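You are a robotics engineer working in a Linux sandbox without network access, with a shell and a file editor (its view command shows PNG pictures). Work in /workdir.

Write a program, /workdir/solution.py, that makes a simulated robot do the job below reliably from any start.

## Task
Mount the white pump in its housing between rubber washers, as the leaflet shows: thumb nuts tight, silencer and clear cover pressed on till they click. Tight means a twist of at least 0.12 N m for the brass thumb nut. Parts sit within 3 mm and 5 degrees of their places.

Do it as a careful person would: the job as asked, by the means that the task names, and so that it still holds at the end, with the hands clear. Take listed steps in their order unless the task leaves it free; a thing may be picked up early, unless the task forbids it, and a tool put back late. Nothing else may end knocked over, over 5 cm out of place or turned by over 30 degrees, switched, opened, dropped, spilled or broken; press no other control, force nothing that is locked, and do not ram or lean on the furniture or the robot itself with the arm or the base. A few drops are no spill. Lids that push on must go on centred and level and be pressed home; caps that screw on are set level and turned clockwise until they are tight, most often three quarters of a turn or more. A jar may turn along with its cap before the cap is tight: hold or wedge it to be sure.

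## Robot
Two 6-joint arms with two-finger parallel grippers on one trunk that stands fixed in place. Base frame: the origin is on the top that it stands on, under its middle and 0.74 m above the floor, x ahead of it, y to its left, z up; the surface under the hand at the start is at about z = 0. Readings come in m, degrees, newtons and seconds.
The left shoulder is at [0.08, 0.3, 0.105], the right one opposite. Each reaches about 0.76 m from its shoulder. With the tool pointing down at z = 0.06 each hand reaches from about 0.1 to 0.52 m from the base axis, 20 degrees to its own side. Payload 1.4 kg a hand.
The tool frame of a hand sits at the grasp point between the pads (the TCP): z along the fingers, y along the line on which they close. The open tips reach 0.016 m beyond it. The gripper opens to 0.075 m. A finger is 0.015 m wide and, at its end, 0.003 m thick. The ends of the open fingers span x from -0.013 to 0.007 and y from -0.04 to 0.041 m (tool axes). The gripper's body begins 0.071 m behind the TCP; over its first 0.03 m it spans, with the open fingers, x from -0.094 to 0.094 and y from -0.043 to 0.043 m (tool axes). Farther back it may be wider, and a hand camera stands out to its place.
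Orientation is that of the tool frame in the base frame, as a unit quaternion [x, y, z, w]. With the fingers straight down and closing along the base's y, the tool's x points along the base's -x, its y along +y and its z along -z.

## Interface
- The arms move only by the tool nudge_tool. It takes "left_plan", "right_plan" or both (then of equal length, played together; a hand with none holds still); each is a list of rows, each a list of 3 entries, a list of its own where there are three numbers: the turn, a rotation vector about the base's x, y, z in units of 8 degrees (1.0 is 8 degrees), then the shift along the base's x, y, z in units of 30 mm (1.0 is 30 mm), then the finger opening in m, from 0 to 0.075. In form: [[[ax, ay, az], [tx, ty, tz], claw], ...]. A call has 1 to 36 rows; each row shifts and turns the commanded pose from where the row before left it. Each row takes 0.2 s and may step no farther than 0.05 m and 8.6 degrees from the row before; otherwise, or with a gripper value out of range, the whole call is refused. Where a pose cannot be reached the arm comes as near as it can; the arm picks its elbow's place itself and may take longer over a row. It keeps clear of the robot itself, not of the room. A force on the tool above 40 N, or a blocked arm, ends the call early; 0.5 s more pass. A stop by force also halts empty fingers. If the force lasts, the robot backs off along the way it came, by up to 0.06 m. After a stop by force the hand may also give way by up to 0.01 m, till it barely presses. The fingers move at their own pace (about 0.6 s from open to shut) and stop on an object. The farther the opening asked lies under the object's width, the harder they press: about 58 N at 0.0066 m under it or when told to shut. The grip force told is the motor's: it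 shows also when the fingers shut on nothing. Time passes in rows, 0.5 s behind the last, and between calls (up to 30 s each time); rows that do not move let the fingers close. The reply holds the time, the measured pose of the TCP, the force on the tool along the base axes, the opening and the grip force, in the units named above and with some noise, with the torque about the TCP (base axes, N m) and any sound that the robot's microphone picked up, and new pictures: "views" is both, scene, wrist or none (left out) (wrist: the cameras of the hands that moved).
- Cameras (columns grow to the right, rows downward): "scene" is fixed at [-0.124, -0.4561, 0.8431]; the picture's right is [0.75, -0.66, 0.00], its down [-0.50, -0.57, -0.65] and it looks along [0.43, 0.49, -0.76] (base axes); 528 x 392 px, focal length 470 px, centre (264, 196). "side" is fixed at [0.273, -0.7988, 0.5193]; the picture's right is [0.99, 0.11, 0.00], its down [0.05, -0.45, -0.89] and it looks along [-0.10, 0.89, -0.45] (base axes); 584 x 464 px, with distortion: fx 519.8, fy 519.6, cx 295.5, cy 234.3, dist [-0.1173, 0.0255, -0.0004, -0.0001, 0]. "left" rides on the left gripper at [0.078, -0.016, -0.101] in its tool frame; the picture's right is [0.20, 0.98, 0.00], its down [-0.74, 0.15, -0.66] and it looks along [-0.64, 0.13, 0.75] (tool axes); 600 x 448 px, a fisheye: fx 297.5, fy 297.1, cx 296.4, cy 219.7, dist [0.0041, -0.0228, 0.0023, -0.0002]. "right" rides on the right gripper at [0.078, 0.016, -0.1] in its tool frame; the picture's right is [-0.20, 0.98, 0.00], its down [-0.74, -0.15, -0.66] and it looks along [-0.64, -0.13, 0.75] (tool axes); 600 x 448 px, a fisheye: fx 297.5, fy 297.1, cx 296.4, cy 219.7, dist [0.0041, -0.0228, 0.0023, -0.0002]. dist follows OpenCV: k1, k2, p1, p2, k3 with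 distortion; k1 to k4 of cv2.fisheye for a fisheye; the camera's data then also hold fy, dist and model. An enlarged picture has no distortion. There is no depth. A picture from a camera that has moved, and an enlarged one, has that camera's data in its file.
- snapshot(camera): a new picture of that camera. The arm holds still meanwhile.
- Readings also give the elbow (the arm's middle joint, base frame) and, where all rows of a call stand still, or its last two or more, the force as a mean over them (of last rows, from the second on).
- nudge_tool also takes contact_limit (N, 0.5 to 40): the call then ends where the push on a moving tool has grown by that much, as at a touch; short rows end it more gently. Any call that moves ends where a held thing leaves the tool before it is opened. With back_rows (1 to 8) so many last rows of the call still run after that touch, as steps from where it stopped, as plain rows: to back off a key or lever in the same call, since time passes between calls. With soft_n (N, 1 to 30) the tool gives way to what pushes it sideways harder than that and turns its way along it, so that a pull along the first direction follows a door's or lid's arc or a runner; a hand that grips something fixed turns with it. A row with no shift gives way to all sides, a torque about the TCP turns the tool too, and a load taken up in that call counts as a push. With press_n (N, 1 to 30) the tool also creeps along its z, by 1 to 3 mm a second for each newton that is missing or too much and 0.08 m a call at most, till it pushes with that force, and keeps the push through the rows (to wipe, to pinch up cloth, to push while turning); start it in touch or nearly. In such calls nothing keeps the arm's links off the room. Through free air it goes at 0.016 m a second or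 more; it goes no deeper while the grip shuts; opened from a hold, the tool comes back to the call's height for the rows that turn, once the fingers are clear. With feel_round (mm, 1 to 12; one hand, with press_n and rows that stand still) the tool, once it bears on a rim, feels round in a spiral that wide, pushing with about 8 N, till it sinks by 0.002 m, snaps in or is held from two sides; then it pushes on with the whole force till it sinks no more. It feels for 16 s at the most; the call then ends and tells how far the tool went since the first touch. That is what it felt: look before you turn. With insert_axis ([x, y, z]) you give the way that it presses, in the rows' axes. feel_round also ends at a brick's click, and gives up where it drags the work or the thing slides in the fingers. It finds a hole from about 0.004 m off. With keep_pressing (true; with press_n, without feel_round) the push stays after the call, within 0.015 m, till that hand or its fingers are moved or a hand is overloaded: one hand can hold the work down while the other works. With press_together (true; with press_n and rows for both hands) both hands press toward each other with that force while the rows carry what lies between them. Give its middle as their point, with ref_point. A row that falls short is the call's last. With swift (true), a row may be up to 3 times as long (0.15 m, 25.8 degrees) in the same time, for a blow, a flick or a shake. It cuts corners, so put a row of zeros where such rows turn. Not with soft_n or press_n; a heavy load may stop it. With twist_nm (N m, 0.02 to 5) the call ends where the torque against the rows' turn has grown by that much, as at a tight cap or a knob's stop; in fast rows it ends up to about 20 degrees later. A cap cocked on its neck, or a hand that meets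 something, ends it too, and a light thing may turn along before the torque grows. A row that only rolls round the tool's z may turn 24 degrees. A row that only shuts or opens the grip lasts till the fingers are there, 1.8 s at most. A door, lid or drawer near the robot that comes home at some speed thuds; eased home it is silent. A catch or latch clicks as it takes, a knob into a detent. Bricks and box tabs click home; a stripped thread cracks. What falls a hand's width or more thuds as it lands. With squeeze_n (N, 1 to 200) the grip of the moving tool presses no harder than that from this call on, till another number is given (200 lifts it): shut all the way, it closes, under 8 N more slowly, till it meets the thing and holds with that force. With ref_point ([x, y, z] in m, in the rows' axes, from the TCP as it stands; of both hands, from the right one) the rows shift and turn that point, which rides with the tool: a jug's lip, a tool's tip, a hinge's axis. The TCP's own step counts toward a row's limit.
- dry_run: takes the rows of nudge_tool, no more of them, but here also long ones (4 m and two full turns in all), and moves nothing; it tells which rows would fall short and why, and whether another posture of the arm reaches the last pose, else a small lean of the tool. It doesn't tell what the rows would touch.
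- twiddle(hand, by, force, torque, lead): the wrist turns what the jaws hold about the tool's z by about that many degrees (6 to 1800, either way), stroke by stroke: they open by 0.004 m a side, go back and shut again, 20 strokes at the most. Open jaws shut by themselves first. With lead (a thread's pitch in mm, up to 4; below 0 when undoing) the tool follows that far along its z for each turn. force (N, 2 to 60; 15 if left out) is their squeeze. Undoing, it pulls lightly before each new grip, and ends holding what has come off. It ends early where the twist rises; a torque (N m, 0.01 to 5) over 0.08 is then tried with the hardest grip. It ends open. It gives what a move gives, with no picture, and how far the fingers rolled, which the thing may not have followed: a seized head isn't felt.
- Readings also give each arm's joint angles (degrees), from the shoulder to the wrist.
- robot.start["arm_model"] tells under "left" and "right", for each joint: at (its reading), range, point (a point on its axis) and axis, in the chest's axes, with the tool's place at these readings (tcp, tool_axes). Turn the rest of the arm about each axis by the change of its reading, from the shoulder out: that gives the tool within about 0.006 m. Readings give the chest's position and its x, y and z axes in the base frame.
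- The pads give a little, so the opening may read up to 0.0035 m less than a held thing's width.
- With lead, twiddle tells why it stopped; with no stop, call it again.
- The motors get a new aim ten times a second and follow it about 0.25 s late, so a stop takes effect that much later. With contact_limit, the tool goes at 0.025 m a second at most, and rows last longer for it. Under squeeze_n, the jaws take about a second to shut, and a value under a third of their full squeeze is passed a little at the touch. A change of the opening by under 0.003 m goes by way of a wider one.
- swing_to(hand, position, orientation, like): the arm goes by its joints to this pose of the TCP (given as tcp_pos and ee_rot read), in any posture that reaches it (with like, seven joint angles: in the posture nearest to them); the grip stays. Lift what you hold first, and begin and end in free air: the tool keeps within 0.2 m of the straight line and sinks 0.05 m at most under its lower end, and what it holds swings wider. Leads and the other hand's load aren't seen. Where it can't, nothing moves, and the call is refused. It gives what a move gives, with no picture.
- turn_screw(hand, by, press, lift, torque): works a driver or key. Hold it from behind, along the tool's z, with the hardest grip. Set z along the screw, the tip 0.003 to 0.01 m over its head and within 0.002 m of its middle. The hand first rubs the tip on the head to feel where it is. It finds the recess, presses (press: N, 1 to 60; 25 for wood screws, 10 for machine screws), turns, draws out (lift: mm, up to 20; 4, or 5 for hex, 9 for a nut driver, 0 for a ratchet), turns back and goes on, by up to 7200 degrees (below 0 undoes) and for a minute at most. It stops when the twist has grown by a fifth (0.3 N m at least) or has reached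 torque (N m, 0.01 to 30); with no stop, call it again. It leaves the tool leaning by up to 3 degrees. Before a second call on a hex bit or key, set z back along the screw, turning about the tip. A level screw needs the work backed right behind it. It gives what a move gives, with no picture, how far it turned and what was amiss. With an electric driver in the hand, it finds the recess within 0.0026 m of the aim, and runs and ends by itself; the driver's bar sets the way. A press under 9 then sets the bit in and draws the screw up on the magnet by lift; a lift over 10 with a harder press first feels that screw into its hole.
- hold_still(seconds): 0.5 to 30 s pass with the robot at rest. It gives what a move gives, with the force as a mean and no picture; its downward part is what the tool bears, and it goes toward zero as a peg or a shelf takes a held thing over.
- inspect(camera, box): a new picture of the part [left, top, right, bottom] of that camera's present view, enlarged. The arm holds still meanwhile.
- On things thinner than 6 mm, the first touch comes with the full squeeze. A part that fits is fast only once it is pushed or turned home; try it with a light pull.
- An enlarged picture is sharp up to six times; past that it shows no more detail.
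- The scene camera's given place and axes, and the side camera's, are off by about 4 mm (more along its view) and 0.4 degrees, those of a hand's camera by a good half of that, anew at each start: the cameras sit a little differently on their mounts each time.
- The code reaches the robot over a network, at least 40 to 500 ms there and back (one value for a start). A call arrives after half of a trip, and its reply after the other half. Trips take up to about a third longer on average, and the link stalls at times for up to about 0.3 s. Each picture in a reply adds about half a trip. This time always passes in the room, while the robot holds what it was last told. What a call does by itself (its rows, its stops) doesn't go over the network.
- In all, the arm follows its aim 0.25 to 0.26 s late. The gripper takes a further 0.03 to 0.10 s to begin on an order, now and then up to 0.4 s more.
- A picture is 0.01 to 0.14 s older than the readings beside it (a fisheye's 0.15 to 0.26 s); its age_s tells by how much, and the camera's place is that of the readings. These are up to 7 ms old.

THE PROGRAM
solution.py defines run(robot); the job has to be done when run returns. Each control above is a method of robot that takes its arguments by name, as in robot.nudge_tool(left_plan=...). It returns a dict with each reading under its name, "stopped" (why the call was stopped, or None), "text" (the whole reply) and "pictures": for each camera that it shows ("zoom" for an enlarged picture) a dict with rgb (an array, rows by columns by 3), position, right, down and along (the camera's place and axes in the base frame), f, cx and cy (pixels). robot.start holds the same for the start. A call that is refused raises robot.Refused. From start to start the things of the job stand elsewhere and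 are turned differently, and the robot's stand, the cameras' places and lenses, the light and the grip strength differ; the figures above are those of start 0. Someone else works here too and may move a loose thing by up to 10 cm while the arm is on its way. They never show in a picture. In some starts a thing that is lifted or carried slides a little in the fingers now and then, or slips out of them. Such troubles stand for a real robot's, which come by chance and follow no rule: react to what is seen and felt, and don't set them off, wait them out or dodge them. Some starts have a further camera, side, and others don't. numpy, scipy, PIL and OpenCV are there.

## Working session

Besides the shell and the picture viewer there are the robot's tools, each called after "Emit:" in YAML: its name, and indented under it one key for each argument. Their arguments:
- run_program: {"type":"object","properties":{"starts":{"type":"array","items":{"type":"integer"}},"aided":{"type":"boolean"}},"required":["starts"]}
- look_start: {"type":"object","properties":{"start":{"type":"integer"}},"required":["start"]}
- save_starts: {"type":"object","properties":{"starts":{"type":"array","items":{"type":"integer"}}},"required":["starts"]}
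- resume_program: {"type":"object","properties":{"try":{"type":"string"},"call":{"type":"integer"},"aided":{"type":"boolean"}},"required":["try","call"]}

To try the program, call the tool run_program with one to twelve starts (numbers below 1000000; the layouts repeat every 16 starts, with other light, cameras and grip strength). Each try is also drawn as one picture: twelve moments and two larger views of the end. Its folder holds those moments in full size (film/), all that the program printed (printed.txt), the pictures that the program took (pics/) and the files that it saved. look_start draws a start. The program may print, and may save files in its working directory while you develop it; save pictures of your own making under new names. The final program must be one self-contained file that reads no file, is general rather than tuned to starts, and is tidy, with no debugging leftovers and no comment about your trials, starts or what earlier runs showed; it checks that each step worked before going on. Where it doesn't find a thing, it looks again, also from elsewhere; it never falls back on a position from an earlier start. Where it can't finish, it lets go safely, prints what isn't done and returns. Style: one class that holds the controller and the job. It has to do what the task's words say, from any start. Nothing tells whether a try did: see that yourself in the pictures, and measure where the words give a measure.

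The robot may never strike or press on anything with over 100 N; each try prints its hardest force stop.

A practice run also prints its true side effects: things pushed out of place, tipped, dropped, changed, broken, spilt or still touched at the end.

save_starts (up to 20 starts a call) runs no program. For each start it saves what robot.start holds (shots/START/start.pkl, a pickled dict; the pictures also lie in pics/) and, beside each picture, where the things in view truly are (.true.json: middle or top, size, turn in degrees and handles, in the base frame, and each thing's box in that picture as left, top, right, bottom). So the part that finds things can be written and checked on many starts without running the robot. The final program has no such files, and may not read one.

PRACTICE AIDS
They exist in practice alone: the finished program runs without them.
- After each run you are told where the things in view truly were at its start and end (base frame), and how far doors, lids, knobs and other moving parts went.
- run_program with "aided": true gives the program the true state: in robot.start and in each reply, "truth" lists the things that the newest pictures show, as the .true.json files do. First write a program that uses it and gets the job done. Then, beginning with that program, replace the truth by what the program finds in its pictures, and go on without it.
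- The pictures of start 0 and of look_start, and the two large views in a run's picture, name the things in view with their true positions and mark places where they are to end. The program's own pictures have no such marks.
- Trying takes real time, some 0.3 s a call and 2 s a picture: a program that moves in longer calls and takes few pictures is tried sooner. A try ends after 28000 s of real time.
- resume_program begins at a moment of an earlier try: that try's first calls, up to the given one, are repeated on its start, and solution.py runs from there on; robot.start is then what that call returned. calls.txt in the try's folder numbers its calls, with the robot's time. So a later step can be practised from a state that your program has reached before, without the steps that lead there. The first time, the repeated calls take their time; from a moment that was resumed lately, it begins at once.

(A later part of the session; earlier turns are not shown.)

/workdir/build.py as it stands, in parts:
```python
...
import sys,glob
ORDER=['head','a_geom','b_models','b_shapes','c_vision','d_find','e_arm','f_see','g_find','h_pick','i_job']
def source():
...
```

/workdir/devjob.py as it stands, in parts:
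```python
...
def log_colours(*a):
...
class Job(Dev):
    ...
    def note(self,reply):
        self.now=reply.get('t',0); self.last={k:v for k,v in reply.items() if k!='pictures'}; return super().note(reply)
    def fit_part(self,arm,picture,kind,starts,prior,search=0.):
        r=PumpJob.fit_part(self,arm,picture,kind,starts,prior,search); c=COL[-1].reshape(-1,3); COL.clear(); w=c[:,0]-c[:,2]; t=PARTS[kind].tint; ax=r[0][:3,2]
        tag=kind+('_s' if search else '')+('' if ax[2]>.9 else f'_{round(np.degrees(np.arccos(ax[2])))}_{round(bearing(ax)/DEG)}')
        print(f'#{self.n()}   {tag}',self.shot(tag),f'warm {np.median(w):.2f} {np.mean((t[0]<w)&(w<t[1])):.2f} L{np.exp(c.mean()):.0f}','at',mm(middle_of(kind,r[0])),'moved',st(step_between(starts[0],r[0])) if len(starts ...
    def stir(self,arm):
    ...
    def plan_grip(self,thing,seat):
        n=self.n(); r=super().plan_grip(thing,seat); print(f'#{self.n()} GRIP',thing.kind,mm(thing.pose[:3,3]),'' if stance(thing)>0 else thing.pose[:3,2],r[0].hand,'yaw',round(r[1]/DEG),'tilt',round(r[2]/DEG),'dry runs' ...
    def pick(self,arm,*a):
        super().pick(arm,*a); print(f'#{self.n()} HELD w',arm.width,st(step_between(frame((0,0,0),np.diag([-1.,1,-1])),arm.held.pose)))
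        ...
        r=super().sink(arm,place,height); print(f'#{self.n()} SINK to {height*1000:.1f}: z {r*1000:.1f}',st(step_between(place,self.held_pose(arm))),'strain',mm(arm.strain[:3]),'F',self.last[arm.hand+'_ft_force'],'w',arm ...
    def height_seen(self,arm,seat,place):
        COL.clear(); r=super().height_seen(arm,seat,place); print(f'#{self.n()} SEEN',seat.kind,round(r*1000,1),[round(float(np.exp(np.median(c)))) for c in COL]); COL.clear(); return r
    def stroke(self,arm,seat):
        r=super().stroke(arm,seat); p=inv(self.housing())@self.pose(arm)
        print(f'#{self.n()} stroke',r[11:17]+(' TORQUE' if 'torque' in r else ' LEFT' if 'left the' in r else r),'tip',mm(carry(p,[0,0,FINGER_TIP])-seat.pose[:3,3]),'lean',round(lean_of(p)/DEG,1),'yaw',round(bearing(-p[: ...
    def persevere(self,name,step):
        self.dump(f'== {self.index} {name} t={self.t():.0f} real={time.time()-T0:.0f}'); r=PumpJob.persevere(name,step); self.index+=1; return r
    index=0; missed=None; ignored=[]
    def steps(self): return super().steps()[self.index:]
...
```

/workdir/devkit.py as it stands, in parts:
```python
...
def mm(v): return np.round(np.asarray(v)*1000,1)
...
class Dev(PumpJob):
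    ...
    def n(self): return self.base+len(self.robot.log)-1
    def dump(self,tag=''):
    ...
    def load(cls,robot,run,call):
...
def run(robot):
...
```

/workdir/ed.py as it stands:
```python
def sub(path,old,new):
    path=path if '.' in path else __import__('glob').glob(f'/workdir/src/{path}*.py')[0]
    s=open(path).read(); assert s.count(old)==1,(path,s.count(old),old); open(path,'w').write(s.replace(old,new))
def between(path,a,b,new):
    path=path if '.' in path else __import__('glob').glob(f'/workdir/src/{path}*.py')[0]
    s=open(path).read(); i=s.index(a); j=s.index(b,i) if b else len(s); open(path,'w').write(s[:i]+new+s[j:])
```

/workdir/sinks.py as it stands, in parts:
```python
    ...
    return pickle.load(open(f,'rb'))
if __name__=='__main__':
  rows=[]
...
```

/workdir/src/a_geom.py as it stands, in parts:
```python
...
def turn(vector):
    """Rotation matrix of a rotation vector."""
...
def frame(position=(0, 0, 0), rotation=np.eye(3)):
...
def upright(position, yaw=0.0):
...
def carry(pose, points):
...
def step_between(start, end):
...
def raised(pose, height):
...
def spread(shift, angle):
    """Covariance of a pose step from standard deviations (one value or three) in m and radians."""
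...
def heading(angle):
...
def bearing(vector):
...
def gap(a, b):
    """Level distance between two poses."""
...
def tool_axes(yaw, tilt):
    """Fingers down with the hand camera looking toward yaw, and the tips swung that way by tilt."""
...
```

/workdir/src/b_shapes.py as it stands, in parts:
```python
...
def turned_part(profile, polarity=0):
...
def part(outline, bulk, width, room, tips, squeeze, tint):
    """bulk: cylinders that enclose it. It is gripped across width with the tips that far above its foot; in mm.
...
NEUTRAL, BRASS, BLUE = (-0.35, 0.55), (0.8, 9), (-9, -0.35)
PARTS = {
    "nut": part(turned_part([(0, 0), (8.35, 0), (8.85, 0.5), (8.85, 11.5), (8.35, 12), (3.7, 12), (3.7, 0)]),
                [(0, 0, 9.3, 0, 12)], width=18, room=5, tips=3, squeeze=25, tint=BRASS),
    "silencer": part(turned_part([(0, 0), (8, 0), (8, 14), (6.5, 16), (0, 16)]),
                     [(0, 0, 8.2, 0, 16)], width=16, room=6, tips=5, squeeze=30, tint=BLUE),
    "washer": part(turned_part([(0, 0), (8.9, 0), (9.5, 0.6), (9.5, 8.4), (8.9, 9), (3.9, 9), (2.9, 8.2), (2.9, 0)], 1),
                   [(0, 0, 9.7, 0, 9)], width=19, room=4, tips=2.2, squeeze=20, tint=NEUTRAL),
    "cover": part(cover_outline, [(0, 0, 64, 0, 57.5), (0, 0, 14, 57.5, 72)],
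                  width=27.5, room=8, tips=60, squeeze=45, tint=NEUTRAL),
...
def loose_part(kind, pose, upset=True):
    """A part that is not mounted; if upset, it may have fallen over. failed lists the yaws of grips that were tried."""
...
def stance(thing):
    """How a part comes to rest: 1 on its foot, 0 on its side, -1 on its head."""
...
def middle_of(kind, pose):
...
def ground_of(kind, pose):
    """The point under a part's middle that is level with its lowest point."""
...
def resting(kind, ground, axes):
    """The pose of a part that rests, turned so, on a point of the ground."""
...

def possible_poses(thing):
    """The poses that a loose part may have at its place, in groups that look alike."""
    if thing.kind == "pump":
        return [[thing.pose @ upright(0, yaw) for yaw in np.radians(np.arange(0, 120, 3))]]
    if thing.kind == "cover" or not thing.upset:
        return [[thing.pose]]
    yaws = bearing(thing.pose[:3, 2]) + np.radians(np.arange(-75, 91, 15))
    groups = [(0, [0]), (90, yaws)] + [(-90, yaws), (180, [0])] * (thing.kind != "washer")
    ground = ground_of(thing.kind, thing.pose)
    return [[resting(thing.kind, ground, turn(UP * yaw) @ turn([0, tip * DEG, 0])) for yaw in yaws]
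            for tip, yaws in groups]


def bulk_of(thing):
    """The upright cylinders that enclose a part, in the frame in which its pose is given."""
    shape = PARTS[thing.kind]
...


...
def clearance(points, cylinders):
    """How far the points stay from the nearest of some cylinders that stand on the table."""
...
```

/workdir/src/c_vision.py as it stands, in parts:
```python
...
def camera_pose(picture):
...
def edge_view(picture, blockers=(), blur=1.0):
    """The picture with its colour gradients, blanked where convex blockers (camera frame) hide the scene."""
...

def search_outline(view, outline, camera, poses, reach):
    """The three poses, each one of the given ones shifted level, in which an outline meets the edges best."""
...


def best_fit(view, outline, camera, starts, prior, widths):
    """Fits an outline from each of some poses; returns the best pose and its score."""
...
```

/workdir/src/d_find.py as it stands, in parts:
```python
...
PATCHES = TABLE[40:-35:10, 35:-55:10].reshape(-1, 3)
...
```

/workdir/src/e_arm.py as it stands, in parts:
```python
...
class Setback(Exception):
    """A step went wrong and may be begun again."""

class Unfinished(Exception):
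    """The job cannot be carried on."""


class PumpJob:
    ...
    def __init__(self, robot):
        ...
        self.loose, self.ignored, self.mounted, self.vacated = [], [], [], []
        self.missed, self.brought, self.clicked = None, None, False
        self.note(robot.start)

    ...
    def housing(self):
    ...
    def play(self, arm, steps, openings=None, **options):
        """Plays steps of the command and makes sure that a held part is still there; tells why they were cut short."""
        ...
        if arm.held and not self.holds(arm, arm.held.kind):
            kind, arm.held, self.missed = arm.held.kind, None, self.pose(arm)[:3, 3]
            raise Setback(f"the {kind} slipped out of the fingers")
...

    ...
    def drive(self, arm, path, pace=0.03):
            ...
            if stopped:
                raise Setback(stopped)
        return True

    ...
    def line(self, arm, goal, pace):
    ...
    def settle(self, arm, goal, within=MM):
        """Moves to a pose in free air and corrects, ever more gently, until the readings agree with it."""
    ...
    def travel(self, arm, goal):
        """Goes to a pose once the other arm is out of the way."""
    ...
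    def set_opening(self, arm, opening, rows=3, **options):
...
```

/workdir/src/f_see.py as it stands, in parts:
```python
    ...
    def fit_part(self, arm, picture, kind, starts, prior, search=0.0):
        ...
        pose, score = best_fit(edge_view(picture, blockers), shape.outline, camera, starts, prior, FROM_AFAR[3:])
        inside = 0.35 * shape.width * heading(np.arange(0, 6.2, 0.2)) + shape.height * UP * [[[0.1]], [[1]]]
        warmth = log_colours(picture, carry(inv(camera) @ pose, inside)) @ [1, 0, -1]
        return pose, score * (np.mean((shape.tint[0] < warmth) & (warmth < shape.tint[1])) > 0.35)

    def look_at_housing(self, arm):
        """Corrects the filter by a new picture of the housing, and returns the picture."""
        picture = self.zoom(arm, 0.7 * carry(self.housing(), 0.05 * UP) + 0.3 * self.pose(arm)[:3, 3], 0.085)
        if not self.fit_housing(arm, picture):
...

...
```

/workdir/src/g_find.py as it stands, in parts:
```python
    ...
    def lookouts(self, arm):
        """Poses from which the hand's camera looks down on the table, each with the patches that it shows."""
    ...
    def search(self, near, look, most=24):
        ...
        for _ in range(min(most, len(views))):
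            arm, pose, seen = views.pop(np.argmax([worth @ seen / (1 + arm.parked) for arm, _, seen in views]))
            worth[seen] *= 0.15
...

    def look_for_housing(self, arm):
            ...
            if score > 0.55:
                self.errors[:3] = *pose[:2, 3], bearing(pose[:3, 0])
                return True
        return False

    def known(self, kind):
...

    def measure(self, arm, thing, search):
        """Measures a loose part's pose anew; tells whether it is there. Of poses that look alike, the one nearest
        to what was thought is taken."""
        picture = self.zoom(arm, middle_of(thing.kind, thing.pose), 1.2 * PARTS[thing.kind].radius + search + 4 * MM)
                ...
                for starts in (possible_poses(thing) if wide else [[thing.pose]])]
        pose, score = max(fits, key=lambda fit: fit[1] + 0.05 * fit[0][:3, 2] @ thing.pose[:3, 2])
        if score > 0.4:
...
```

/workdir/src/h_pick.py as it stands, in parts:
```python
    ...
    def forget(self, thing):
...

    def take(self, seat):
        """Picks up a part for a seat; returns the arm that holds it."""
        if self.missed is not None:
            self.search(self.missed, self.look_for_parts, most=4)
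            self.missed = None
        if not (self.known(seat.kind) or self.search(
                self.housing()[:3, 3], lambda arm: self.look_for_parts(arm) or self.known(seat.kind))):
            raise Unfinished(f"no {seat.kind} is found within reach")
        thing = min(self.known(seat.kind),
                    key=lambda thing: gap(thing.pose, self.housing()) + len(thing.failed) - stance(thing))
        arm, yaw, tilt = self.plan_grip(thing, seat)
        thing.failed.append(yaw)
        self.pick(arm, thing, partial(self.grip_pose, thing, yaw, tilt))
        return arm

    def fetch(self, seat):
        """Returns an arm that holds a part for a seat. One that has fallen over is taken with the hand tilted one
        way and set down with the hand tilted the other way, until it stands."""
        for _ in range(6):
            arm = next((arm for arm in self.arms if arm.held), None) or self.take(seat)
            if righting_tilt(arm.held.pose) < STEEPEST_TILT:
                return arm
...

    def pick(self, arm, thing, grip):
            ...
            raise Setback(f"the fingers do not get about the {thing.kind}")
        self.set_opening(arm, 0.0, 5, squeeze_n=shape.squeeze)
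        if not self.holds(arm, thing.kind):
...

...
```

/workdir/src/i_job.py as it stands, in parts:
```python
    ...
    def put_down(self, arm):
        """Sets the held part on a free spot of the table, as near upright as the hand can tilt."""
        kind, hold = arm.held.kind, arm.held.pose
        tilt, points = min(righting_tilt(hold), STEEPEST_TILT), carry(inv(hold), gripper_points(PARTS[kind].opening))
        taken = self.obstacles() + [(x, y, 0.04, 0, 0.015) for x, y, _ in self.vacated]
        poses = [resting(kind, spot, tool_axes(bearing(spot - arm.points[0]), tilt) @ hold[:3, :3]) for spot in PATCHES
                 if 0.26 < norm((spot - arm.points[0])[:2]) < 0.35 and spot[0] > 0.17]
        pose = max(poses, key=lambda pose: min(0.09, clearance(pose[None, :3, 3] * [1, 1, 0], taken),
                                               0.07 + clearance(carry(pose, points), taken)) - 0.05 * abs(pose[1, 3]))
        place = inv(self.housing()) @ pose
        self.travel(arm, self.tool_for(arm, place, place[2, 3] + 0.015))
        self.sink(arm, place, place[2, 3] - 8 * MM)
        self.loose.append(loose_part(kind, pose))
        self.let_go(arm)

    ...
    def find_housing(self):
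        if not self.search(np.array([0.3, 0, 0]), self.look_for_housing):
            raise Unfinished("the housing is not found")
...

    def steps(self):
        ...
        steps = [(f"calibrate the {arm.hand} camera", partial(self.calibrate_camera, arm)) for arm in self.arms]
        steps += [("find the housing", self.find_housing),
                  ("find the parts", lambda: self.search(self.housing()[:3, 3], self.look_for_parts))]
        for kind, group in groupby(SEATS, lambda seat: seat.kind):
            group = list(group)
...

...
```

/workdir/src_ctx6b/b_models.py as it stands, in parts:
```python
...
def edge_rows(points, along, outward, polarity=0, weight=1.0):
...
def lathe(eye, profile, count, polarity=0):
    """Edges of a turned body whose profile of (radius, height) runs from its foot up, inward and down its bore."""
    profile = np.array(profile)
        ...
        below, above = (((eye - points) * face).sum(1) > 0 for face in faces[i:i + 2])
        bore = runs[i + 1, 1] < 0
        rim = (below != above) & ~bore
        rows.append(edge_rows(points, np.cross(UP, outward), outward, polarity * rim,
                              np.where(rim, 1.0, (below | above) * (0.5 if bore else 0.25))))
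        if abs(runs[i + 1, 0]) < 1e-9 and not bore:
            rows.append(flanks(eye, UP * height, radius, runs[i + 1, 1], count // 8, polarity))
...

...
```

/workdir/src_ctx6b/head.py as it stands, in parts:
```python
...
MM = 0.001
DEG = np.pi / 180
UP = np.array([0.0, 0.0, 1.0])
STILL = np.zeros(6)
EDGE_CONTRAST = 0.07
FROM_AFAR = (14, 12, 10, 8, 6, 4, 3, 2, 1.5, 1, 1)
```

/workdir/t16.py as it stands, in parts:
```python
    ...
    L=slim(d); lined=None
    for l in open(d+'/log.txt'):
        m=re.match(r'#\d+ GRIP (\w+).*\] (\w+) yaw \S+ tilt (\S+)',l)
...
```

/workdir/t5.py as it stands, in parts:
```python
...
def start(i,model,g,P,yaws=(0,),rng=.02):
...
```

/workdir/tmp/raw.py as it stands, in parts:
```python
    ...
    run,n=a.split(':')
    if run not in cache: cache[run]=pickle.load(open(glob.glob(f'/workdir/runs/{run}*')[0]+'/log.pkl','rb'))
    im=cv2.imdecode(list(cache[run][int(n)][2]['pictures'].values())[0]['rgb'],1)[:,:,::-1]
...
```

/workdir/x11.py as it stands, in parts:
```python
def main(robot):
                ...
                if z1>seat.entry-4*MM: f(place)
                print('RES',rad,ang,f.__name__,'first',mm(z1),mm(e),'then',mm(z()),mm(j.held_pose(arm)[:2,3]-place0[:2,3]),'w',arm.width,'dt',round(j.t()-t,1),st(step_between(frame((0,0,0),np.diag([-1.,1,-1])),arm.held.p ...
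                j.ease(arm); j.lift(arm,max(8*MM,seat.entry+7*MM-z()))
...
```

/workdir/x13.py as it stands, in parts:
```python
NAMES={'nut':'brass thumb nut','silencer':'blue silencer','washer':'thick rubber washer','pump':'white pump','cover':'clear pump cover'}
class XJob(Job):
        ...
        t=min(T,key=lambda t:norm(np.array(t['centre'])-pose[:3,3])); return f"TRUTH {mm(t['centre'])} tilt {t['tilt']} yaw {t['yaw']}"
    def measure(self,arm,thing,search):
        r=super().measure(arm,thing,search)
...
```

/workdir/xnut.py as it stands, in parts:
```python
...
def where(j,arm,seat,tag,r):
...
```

View /workdir/tmp/m.png

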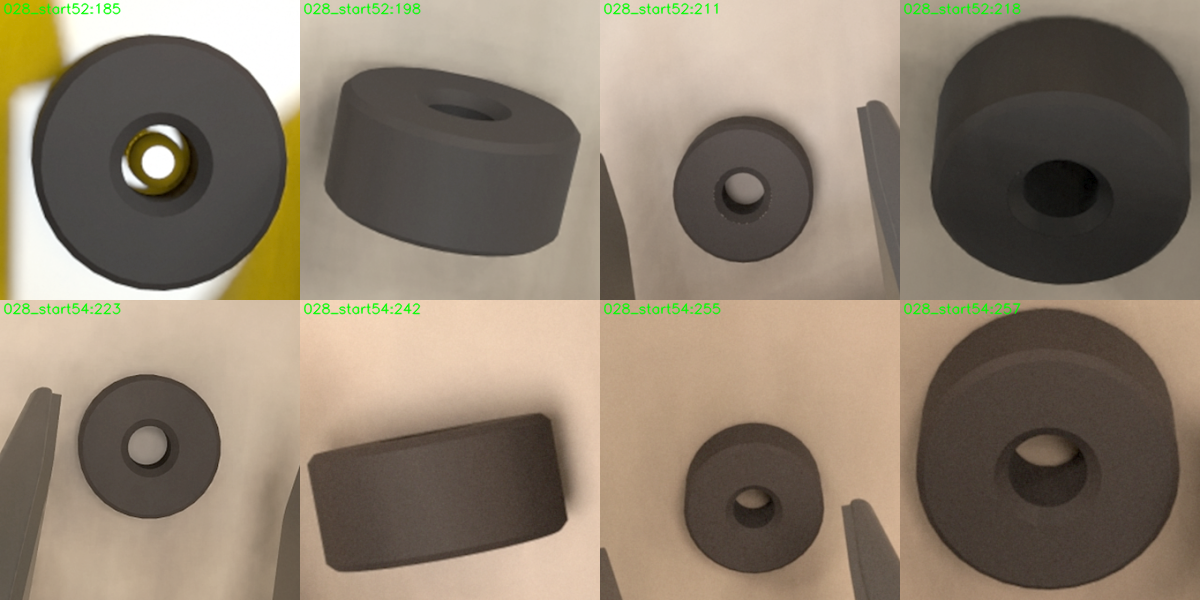

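```bash
cd /workdir && python - <<'E'
import sys; sys.path.insert(0,'/workdir')
from ed import *
sub('b_models','''    """Edges of a turned body whose profile of (radius, height) runs from its foot up, inward and down its bore."""''',
'''    """Edges of a turned body whose profile of (radius, height) runs up its outside and down its bore."""''')
sub('b_models','''        bore = runs[i + 1, 1] < 0
        rim = (below != above) & ~bore
        rows.append(edge_rows(points, np.cross(UP, outward), outward, polarity * rim,
                              np.where(rim, 1.0, (below | above) * (0.5 if bore else 0.25))))
''','''        bore = runs[i:i + 2, 1].min() < 0
        rim = (below != above) & ~bore
        inner = 0.5 * ((eye[2] - height) * (height - profile[:, 1].max() / 2) > 0) if bore else 0.25
        rows.append(edge_rows(points, np.cross(UP, outward), outward, polarity * rim,
                              np.where(rim, 1.0, (below | above) * inner)))
''')
sub('b_shapes','''turned_part([(0, 0), (8.35, 0), (8.85, 0.5), (8.85, 11.5), (8.35, 12), (3.7, 12), (3.7, 0)]),
                [(0, 0, 9.3, 0, 12)],''','''turned_part([(3.7, 6), (3.7, 0), (8.35, 0), (8.85, 0.5), (8.85, 11.5), (8.35, 12), (3.7, 12),
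                             (3.7, 6)]),
                [(0, 0, 9.3, 0, 12)],''')
sub('b_shapes','[(0, 0), (8, 0), (8, 14), (6.5, 16), (0, 16)]','[(3.35, 8), (3.35, 1), (4.5, 0), (8, 0), (8, 14), (6.5, 16), (0, 16)]')
sub('f_','''        warmth = log_colours(picture, carry(inv(camera) @ pose, inside)) @ [1, 0, -1]
        return pose, score * (np.mean((shape.tint[0] < warmth) & (warmth < shape.tint[1])) > 0.35)
''','''        red, _, blue = log_colours(picture, carry(inv(camera) @ pose, inside)).T
        return pose, score * (np.mean((shape.tint[0] < red - blue) & (red - blue < shape.tint[1]) | (red > GLARE)) > 0.35)
''')
sub('f_','''        return pose, score * (np.mean((shape.tint[0] < red - blue) & (red - blue < shape.tint[1]) | (red > GLARE)) > 0.35)
''','''        matching = (shape.tint[0] < red - blue) & (red - blue < shape.tint[1]) | (red > GLARE)
        return pose, score * (matching.mean() > 0.35)
''')
sub('head','EDGE_CONTRAST = 0.07\n','EDGE_CONTRAST, GLARE = 0.07, np.log(225)\n')
sub('e_','''class Unfinished(''','''class Blocked(Setback):
    """The hand has met something."""


class Unfinished(''')
sub('e_','''                raise Setback(stopped)''','''                raise Blocked(stopped)''')
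sub('e_','self.missed, self.brought, self.clicked = None, None, False','self.sought, self.brought, self.clicked = np.array([0.3, 0, 0]), None, False')
sub('e_','kind, arm.held, self.missed =','kind, arm.held, self.sought =')
between('g_','    def search','            arm, pose, seen = views.pop','''    def search(self, look):
        """Takes the hands' cameras over the table, outward from where a thing was last sought, until look(arm) says
        that it is enough."""
        worth = (0.12 + norm(PATCHES - self.sought * [1, 1, 0], axis=1)) ** -3
        views = [view for arm in self.arms if arm.able for view in self.lookouts(arm)]
        for _ in range(24):
''')
sub('g_','''                self.errors[:3] = *pose[:2, 3], bearing(pose[:3, 0])
''','''                self.errors[:3], self.sought = (*pose[:2, 3], bearing(pose[:3, 0])), pose[:3, 3]
''')
between('h_','    def take','    def fetch','''    def take(self, seat):
        """Picks up a part for a seat; returns the arm that holds it. Where the hand meets something on its way,
        the other parts are looked for anew."""
        if any(map(self.lacking, PARTS)):
            self.search(self.look_for_parts)
        if not self.known(seat.kind):
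            raise Unfinished(f"no {seat.kind} is found within reach")
        thing = min(self.known(seat.kind),
                    key=lambda thing: gap(thing.pose, self.housing()) + len(thing.failed) - stance(thing))
        arm, yaw, tilt = self.plan_grip(thing, seat)
        thing.failed.append(yaw)
        self.sought = thing.pose[:3, 3]
        try:
            self.approach(arm, thing, partial(self.grip_pose, thing, yaw, tilt))
        except Blocked:
            self.loose = [thing]
            raise
        self.pick(arm, thing)
        return arm

''')
between('h_','    def pick','        self.set_opening(arm, 0.0','''    def approach(self, arm, thing, grip):
        """Steers the open fingers about a part, measuring it anew on the way down."""
        shape, planned = PARTS[thing.kind], thing.pose[:3, 2]
        arm.opening, top = shape.opening, (shape.height if stance(thing) else shape.width) - shape.tips
        self.travel(arm, raised(grip(), top + 0.025))
        for search, height, within in ((0.02, top + 4 * MM, 2 * MM), (3 * MM, 0, MM)):
            if not self.measure(arm, thing, search):
                self.forget(thing)
                raise Setback(f"the {thing.kind} is not where it was")
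            if planned @ thing.pose[:3, 2] < 0.85:
                raise Setback(f"the {thing.kind} lies otherwise than was thought")
            goal = raised(grip(), height)
            self.settle(arm, goal, within)
            if norm(step_between(self.pose(arm), goal)[:3] * [1, 1, 0.8]) > 3 * within:
                raise Blocked(f"the fingers do not get about the {thing.kind}")

    def pick(self, arm, thing):
        """Grips the part between the fingers, lifts it and measures how it sits in the hand."""
        shape, thing.upset = PARTS[thing.kind], True
''')
sub('i_','''        poses = [resting(kind, spot, tool_axes(bearing(spot - arm.points[0]), tilt) @ hold[:3, :3]) for spot in PATCHES
                 if 0.26 < norm((spot - arm.points[0])[:2]) < 0.35 and spot[0] > 0.17]
        pose = max(poses, key=lambda pose: min(0.09, clearance(pose[None, :3, 3] * [1, 1, 0], taken),
                                               0.07 + clearance(carry(pose, points), taken)) - 0.05 * abs(pose[1, 3]))
        place =''','''        poses = [resting(kind, spot, tool_axes(bearing(spot - arm.points[0]), tilt) @ hold[:3, :3]) for spot in PATCHES
                 if 0.26 < norm((spot - arm.points[0])[:2]) < 0.35 and spot[0] > 0.17 and abs(spot[1] - middle) < 0.45]

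        def room(pose):
            beside = clearance(ground_of(kind, pose)[None], taken) - PARTS[kind].radius
            return min(0.06, beside, 0.03 + clearance(carry(pose, points), taken)) - 0.03 * abs(pose[1, 3] - middle)

        pose = max(poses, key=room)
        place =''')
sub('i_','kind, hold = arm.held.kind, arm.held.pose\n','kind, hold, middle = arm.held.kind, arm.held.pose, self.housing()[1, 3]\n')
sub('i_','self.search(np.array([0.3, 0, 0]), self.look_for_housing)','self.search(self.look_for_housing)')
sub('i_','''        steps += [("find the housing", self.find_housing),
                  ("find the parts", lambda: self.search(self.housing()[:3, 3], self.look_for_parts))]
''','''        steps.append(("find the housing", self.find_housing))
''')
s=open('devjob.py').read().replace('index=0; missed=None; ignored=[]','index=0; ignored=[]; sought=np.array([.3,0,0])'); open('devjob.py','w').write(s)
E
awk 'length>120 {print FILENAME": "FNR}' src/*.py
cat > t20.py <<'E'
# hypotheses on recorded pictures: for each MEAS/first fit in 028 logs and upright parts of 023
import sys,glob,re,pickle,numpy as np,cv2
sys.path.insert(0,'/workdir'); import build
ns={'__name__':'x'}; exec(build.source(),ns); globals().update(ns)
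def unpack(p): return {**p,'rgb':cv2.imdecode(p['rgb'],1)}
def test(d):
    L=pickle.load(open(d+'/log.pkl','rb')); out=[]; done=set()
    for l in open(d+'/log.txt'):
        m=re.match(r'#(\d+)   (nut|silencer|washer)_s (\d\.\d+)/1.00 x3 .* at \[(.*?)\]',l)
        if not m or m[1] in done: continue
        pic=L[int(m[1])][2]['pictures'].get('zoom'); done.add(m[1])
        if not pic or (float(m[3])<0.4 and '023' in d): continue
        pic=unpack(pic); kind=m[2]; p=np.array(m[4].split(),float)*MM; cam=camera_pose(pic)
        # centre of the zoom at the part's height (told frame)
        ray=cam[:3,:3]@np.r_[(np.array([300,300])-[pic['cx'],pic['cy']])/pic['f'],1]; dist=pic['f']/300*(1.2*PARTS[kind].radius+.024)
        z=PARTS[kind].height/2+(kind=='washer')*.004; p=cam[:3,3]+ray*(z-cam[2,3])/ray[2]
        if norm(p-cam[:3,3])<.125 : continue
        thing=loose_part(kind,upright(p-UP*PARTS[kind].height/2)); sc=[]
        v1,v2=edge_view(pic,(),2.5),edge_view(pic)
        for g in possible_poses(thing):
            st=search_outline(v1,PARTS[kind].outline,cam,g,.02); sc.append(best_fit(v2,PARTS[kind].outline,cam,st,spread([2*MM,2*MM,6*MM],[2*DEG,2*DEG,3*DEG]),FROM_AFAR[3:])[1])
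        out.append((d[-11:],m[1],kind,np.round(sc,2)))
    return out
from multiprocessing import Pool
if __name__=='__main__':
    R=sum(Pool(8).map(test,sorted(sum([glob.glob(f'/workdir/runs/{a}*') for a in sys.argv[1:]],[]))),[]); pickle.dump(R,open('tmp/hyp.pkl','wb'))
    for kind in('nut','silencer','washer'):
        A=np.array([r[3] for r in R if r[2]==kind and '023' in r[0]])
        if len(A): print(kind,len(A),'upright',np.percentile(A[:,0],[0,5,50]),'margin to others',[np.percentile(A[:,0]-A[:,k],[0,5,50]).round(2) for k in range(1,A.shape[1])])
    for r in R:
        if '028' in r[0] and (r[3].argmax()>0 and r[3].max()>r[3][0]+.02 or r[2]=='silencer'): print(*r)
E
nproc; time OMP_NUM_THREADS=1 python t20.py 023_start5 028_start49 028_start54
```

```text
2
real	0m0.671s
user	0m0.490s
sys	0m0.081s
```

```bash
cd /workdir && grep -m3 "nut" runs/023_start52/log.txt | cut -c1-150; grep -m2 "nut_s" runs/028_start49/log.txt | cut -c1-150; python - <<'E'
import pickle
L=pickle.load(open('/workdir/runs/028_start49/log.pkl','rb'))
print({k:v for k,v in L[62][2]['pictures']['zoom'].items() if k!='rgb'})
E
```

```text
#26   nut 0.71/1.00 x3 warm 1.30 L85 at [ 182.3 -178.8    1.2] moved [-1.7  1.2  1.2]mm [ 0.2 -0.8 -0. ]deg s
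#27   nut 0.75/1.00 x3 warm 1.39 L69 at [ 217.5 -230.9    1.9] moved [-0.5  1.1  1.9]mm [ 0.5 -1.   0. ]deg s
#28   nut 0.77/1.00 x3 warm 1.33 L100 at [ 330.7 -130.2   -0.2] moved [-1.3 -0.2 -0.2]mm [-0.5 -0.2  0. ]deg s
#26   nut_s 0.75/1.00 x3 warm 1.41 1.00 L71 at [ 254.8 -179.3    5. ] moved [-1.2 -3.3 -1. ]mm [ 0.5 -0.2 -0. ]deg
#27   nut_s 0.75/1.00 x3 warm 1.43 1.00 L73 at [ 182.  -114.     5.1] moved [-1.9 -1.9 -0.9]mm [ 0.6 -0.4 -0. ]deg
{'position': array([ 0.3293, -0.1109,  0.1898]), 'right': array([ 0.4892, -0.8598,  0.1466]), 'down': array([-0.8686, -0.4648,  0.1716]), 'along': array([-0.0794, -0.2113, -0.9741]), 'f': 1510.6, 'cx': 326.5, 'cy': 489.1, 'age_s': 0.169}
```

```bash
cd /workdir && sed -i "s/; globals().update(ns)/; ns.pop('__name__'); globals().update(ns)/; s/(nut|silencer|washer)_s (/(nut|silencer|washer)(?:_s)? (/; s/Pool(8)/Pool(2)/" t20.py && time OMP_NUM_THREADS=1 python t20.py 023_start5[1-6] 028_start49 028_start54
```

```text
nut 54 upright [0.18   0.5465 0.685 ] margin to others [array([-0.03,  0.02,  0.3 ]), array([-0.08,  0.03,  0.32]), array([-0.02, -0.01,  0.  ])]
silencer 20 upright [0.08  0.118 0.755] margin to others [array([-0.07, -0.01,  0.36]), array([-0.02, -0.01,  0.32]), array([0.01, 0.03, 0.27])]
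washer 105 upright [0.1   0.162 0.69 ] margin to others [array([-0.07,  0.03,  0.37])]
028_start49 26 nut [0.18 0.21 0.21 0.18]
028_start49 28 nut [0.36 0.29 0.31 0.6 ]
028_start49 29 silencer [0.36 0.4  0.35 0.33]
028_start49 30 silencer [0.39 0.51 0.37 0.42]
028_start49 31 silencer [0.4  0.52 0.33 0.38]
028_start49 53 silencer [0.4  0.54 0.39 0.41]
028_start49 59 silencer [0.8  0.69 0.5  0.53]
028_start49 135 silencer [0.8  0.37 0.32 0.5 ]
028_start49 139 silencer [0.8  0.32 0.28 0.5 ]
028_start49 147 silencer [0.77 0.48 0.4  0.38]
028_start49 150 silencer [0.49 0.49 0.42 0.34]
028_start49 163 silencer [0.3  0.62 0.6  0.26]
028_start49 176 silencer [0.68 0.41 0.56 0.83]
028_start49 189 silencer [0.39 0.54 0.54 0.28]
028_start49 191 silencer [0.24 0.58 0.44 0.17]
028_start49 204 silencer [0.27 0.58 0.76 0.21]
028_start49 207 silencer [0.33 0.61 0.76 0.24]
028_start49 223 silencer [0.78 0.45 0.58 0.5 ]
028_start49 225 silencer [0.74 0.36 0.51 0.44]
028_start49 231 silencer [0.75 0.45 0.48 0.49]
028_start49 233 silencer [0.76 0.46 0.4  0.48]
028_start49 243 silencer [0.76 0.4  0.53 0.49]
028_start49 288 washer [0.18 0.79]
028_start54 29 silencer [0.35 0.37 0.32 0.3 ]
028_start54 30 silencer [0.24 0.28 0.32 0.18]
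028_start54 31 silencer [0.13 0.19 0.13 0.11]
028_start54 32 silencer [0.22 0.29 0.28 0.17]
028_start54 33 silencer [0.24 0.3  0.34 0.24]
028_start54 34 silencer [0.12 0.11 0.11 0.1 ]
028_start54 44 washer [0.13 0.32]
028_start54 46 washer [0.18 0.2 ]
028_start54 58 silencer [0.78 0.68 0.47 0.52]
028_start54 64 nut [0.68 0.38 0.37 0.74]
028_start54 92 nut [0.7  0.38 0.37 0.75]
028_start54 99 nut [0.71 0.35 0.34 0.74]
028_start54 113 nut [0.7  0.38 0.38 0.75]
028_start54 136 silencer [0.81 0.38 0.33 0.49]
028_start54 138 silencer [0.81 0.3  0.44 0.49]
028_start54 149 silencer [0.33 0.63 0.53 0.24]
028_start54 166 silencer [0.7  0.49 0.39 0.82]
028_start54 181 silencer [0.32 0.55 0.63 0.23]
028_start54 194 silencer [0.8  0.38 0.44 0.49]
028_start54 196 silencer [0.79 0.37 0.38 0.47]
028_start54 206 silencer [0.8  0.37 0.46 0.48]
028_start54 239 washer [0.17 0.8 ]
real	3m26.797s
user	6m24.492s
sys	0m13.026s
```

```bash
cd /workdir && grep -E "^#(28|29|30|31|53|59) " runs/028_start49/log.txt | cut -c1-110; grep -E "^#(29|30|31|32|33|34|58) " runs/028_start54/log.txt | cut -c1-110;  python tmp/raw.py 300 028_start49:{29,30,53,59} 028_start54:{29,30,32,33}
```

```text
#28   nut_s 0.53/1.00 x3 warm 0.22 0.18 L46 at [223.1 263.8   7.3] moved [-7.1  9.9  1.3]mm [ 0.8  1.1 -0. ]de
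#29   silencer_s 0.33/1.00 x3 warm 0.23 0.00 L43 at [188.7 238.8   9.4] moved [ 2.8 -1.3  1.4]mm [-0.1 -0.2  0
#30   silencer_s 0.36/1.00 x3 warm 0.21 0.00 L50 at [268.5 191.    9.6] moved [-1.5 -5.1  1.6]mm [-0.2 -0.3  0
#31   silencer_s 0.39/1.00 x3 warm 0.22 0.00 L50 at [245.2 227.5   8. ] moved [ 7.2 -6.5  0. ]mm [ 0.2 -0.3  0
#53   silencer_s 0.25/1.00 x3 warm 1.97 0.00 L78 at [201.4 176.9   9.2] moved [-6.6  8.8  1.2]mm [-0.4 -0.3  0
#59   silencer_s 0.79/1.00 x3 warm -1.04 1.00 L93 at [ 134.7 -178.7   10.5] moved [-1.3  1.3  2.5]mm [-0.1  0.
#59 LOOK left [215.5  30.4 158.9] -15 zooms 1 lacking {}
#59 GRIP nut [ 339.5 -133.9   15.2] [ 0.01  0.   -1.  ] left yaw -162 tilt -32 dry runs 0
#29   silencer_s 0.35/1.00 x3 warm 1.04 0.00 L47 at [209.5 146.2   5. ] moved [ 1.5  0.2 -3. ]mm [ 0. -0. -0.]
#30   silencer_s 0.33/1.00 x3 warm 0.50 0.00 L48 at [220.9 102.7   7. ] moved [ 2.9 -1.3 -1. ]mm [-0.1  0.3 -0
#31   silencer_s 0.33/1.00 x3 warm 1.10 0.00 L46 at [200.2 184.    7.3] moved [ 2.2 -2.  -0.7]mm [-0.1 -0.1 -0
#32   silencer_s 0.36/1.00 x3 warm 1.04 0.00 L47 at [168.1 135.9   4.9] moved [ 0.1 -0.1 -3.1]mm [-0.1  0.2  0
#33   silencer_s 0.35/1.00 x3 warm 0.84 0.00 L49 at [181.3  89.6   9.4] moved [ 3.3 -4.4  1.4]mm [-0.3  0.4 -0
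#34   silencer_s 0.23/1.00 x3 warm 1.52 0.00 L142 at [218.1 193.6   7.1] moved [ -8.  -10.4  -0.9]mm [-0.2  0.
#58   silencer_s 0.78/1.00 x3 warm -0.88 1.00 L79 at [ 256.4 -265.4    7.4] moved [ 0.4  0.5 -0.6]mm [-0.1 -0.
```

View /workdir/tmp/m.png

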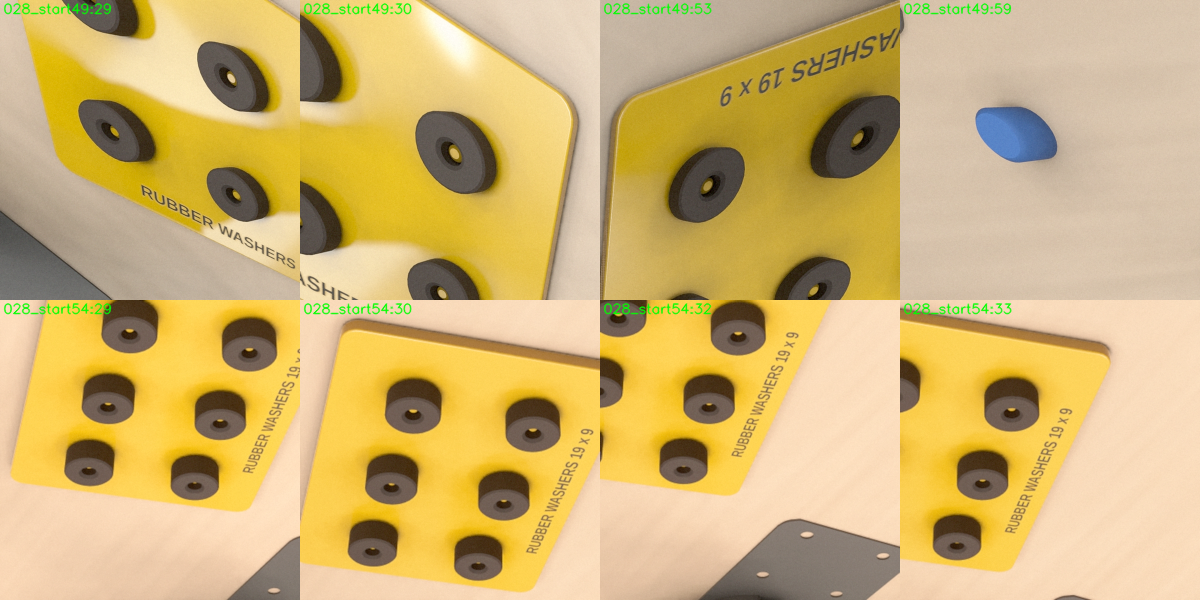

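```bash
cd /workdir && cat runs/023*/log.txt runs/028*/log.txt | grep -E "^#[0-9]+   nut" | python -c "
import sys,re
for l in sys.stdin:
    m=re.search(r'nut(\S*) (\d\.\d+)/(\S+).* warm (\S+) (\S+ )?L(\d+) at \[(.*?)\]',l)
    if m and float(m[2])>.42 and float(m[4])<1.15: print(m[1],m[2],'w',m[4],m[5] or '','L',m[6],[round(float(v)) for v in m[7].split()])
" | sort -k4 -n | awk 'NR%2==0' | head -60
```

```text
_s_179_-12 0.68 w -0.01 0.00  L 242 [318, 380, 2]
 0.60 w 0.25  L 82 [228, 130, -6]
 0.76 w 0.16  L 248 [186, -55, 0]
 0.79 w 0.06  L 256 [186, -56, 1]
_s_180_119 0.76 w 0.08 0.00  L 247 [374, 137, 3]
_s 0.79 w 0.13 0.00  L 249 [274, -200, 8]
_s 0.82 w 0.15 0.10  L 235 [273, -201, 8]
_s 0.81 w 0.17 0.00  L 241 [273, -201, 8]
_s 0.81 w 0.18 0.00  L 240 [273, -201, 8]
_s 0.53 w 0.22 0.18  L 46 [223, 264, 7]
_s_91_-13 0.56 w 0.24 0.16  L 127 [378, 142, 9]
_s 0.79 w 0.56 0.03  L 214 [169, -89, 9]
_s 0.79 w 0.57 0.19  L 212 [169, -89, 10]
_s 0.78 w 0.60 0.27  L 192 [169, -88, 9]
_s 0.79 w 0.62 0.06  L 207 [169, -88, 10]
_s 0.79 w 0.63 0.21  L 189 [169, -89, 9]
 0.79 w 0.97 0.71  L 185 [326, -134, 31]
_93_172 0.73 w 0.87 0.50  L 71 [355, 261, 36]
_s_89_-163 0.67 w 0.91 0.50  L 95 [318, 382, 10]
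_s_90_-163 0.66 w 0.93 0.50  L 83 [317, 382, 9]
_s 0.77 w 1.07 0.77  L 174 [325, -133, 8]
```

```bash
cd /workdir && python - <<'E'
import sys; sys.path.insert(0,'/workdir')
from ed import *
between('f_','        inside = 0.35','    def look_at_housing','''        rim = 0.35 * shape.width * heading(np.arange(0, 6.2, 0.2))
        inside = np.vstack([rim + height * UP for height in (shape.tips, 0.85 * shape.height)])
        logs = log_colours(picture, carry(inv(camera) @ pose, inside))
        warmth, glare = logs[:, 0] - logs[:, 2], logs.mean(1) > GLARE
        return pose, score * (np.mean((shape.tint[0] < warmth) & (warmth < shape.tint[1]) | glare) > 0.55)

''')
sub('head','np.log(225)','np.log(170)')
between('b_shapes','def possible_poses','def bulk_of','''def possible_poses(thing):
    """The poses that a loose part may have at its place, in groups of like ones. A nut's ends look alike, so the end
    that was up stays up; a washer may go either way up."""
    if thing.kind == "pump":
        return [[thing.pose @ upright(0, yaw) for yaw in np.radians(np.arange(0, 120, 3))]]
    if thing.kind == "cover" or not thing.upset:
        return [[thing.pose]]
    axis, ground = thing.pose[:3, 2], ground_of(thing.kind, thing.pose)
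    tips = {"washer": (0, 90), "nut": (180 * (axis[2] < 0), 90), "silencer": (0, 180, 90, -90)}[thing.kind]
    sectors = bearing(axis) + np.radians(np.arange(-75, 91, 15)).reshape(-1, 3)
    return [[resting(thing.kind, ground, turn(UP * yaw) @ turn([0, tip * DEG, 0])) for yaw in yaws]
            for tip in tips for yaws in (sectors if tip % 180 else [[0]])]


''')
between('g_','    def measure','        picture = self.zoom','''    def measure(self, arm, thing, search):
        """Measures a loose part's pose anew; tells whether it is there."""
''')
sub('g_','key=lambda fit: fit[1] + 0.05 * fit[0][:3, 2] @ thing.pose[:3, 2])','key=lambda fit: fit[1])')
s=open('src/b_shapes.py').read()
a=s.index('    "washer": part('); b=s.index('    "cover": part('); w=s[a:b]; s=s[:a]+s[b:]; s=s.replace('PARTS = {\n','PARTS = {\n'+w); open('src/b_shapes.py','w').write(s)
s=open('devjob.py').read().replace("{np.mean((t[0]<w)&(w<t[1])):.2f}","{np.mean((t[0]<w)&(w<t[1])|(c.mean(1)>GLARE)):.2f}"); open('devjob.py','w').write(s)
E
cat > x14.py <<'E'
# whole job with parts dropped on purpose from a tilted hand
NAMES={'nut':'brass thumb nut','silencer':'blue silencer','washer':'thick rubber washer','pump':'white pump','cover':'clear pump cover'}
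class XJob(Job):
    def truth(self,kind,pose):
        T=self.robot.log[-1][2].get('truth')
        if isinstance(T,dict): T=T.get('things')
        T=[t for t in T or [] if t['name']==NAMES[kind]]
        if not T: return 'no truth'
        t=min(T,key=lambda t:norm(np.array(t['centre'])-pose[:3,3])); return f"TRUTH {mm(t['centre'])} tilt {t['tilt']} yaw {t['yaw']}"
    def measure(self,arm,thing,search):
        r=super().measure(arm,thing,search)
        if thing.upset: print(f'#{self.n()} MEAS',thing.kind,r,mm(middle_of(thing.kind,thing.pose)),thing.pose[:3,2],self.truth(thing.kind,thing.pose))
        return r
    def pick(self,arm,thing):
        super().pick(arm,thing); k=len(self.mounted)
        if k in self.drops:
            self.drops.remove(k); p=raised(self.pose(arm),self.rng.uniform(0.01,0.07)); t=self.rng.uniform(0,40)*DEG
            self.line(arm,frame(p[:3,3],p[:3,:3]@turn([0,-t,0])),0.03); d=np.r_[0.012*heading(self.rng.uniform(0,6.3)),0,0,0]
            print('DROP',thing.kind,mm(self.pose(arm)[:3,3]),round(t/DEG)); arm.opening=0.04 if PARTS[thing.kind].width<.02 else .06; self.play(arm,[d]*4)
def main(robot):
    j=XJob(robot); j.rng=np.random.default_rng(int(robot.start['right_tcp_pos'][0]*1e4+robot.start['left_tcp_pos'][2]*1e6))
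    j.drops={int(j.rng.integers(0,3)),int(j.rng.integers(4,7)),*map(int,j.rng.choice([7,8,9],2,replace=False)),10}
    j.run()
E
python build.py devjob.py x14.py && python -c "import solution"
```

```text
(no output)
```

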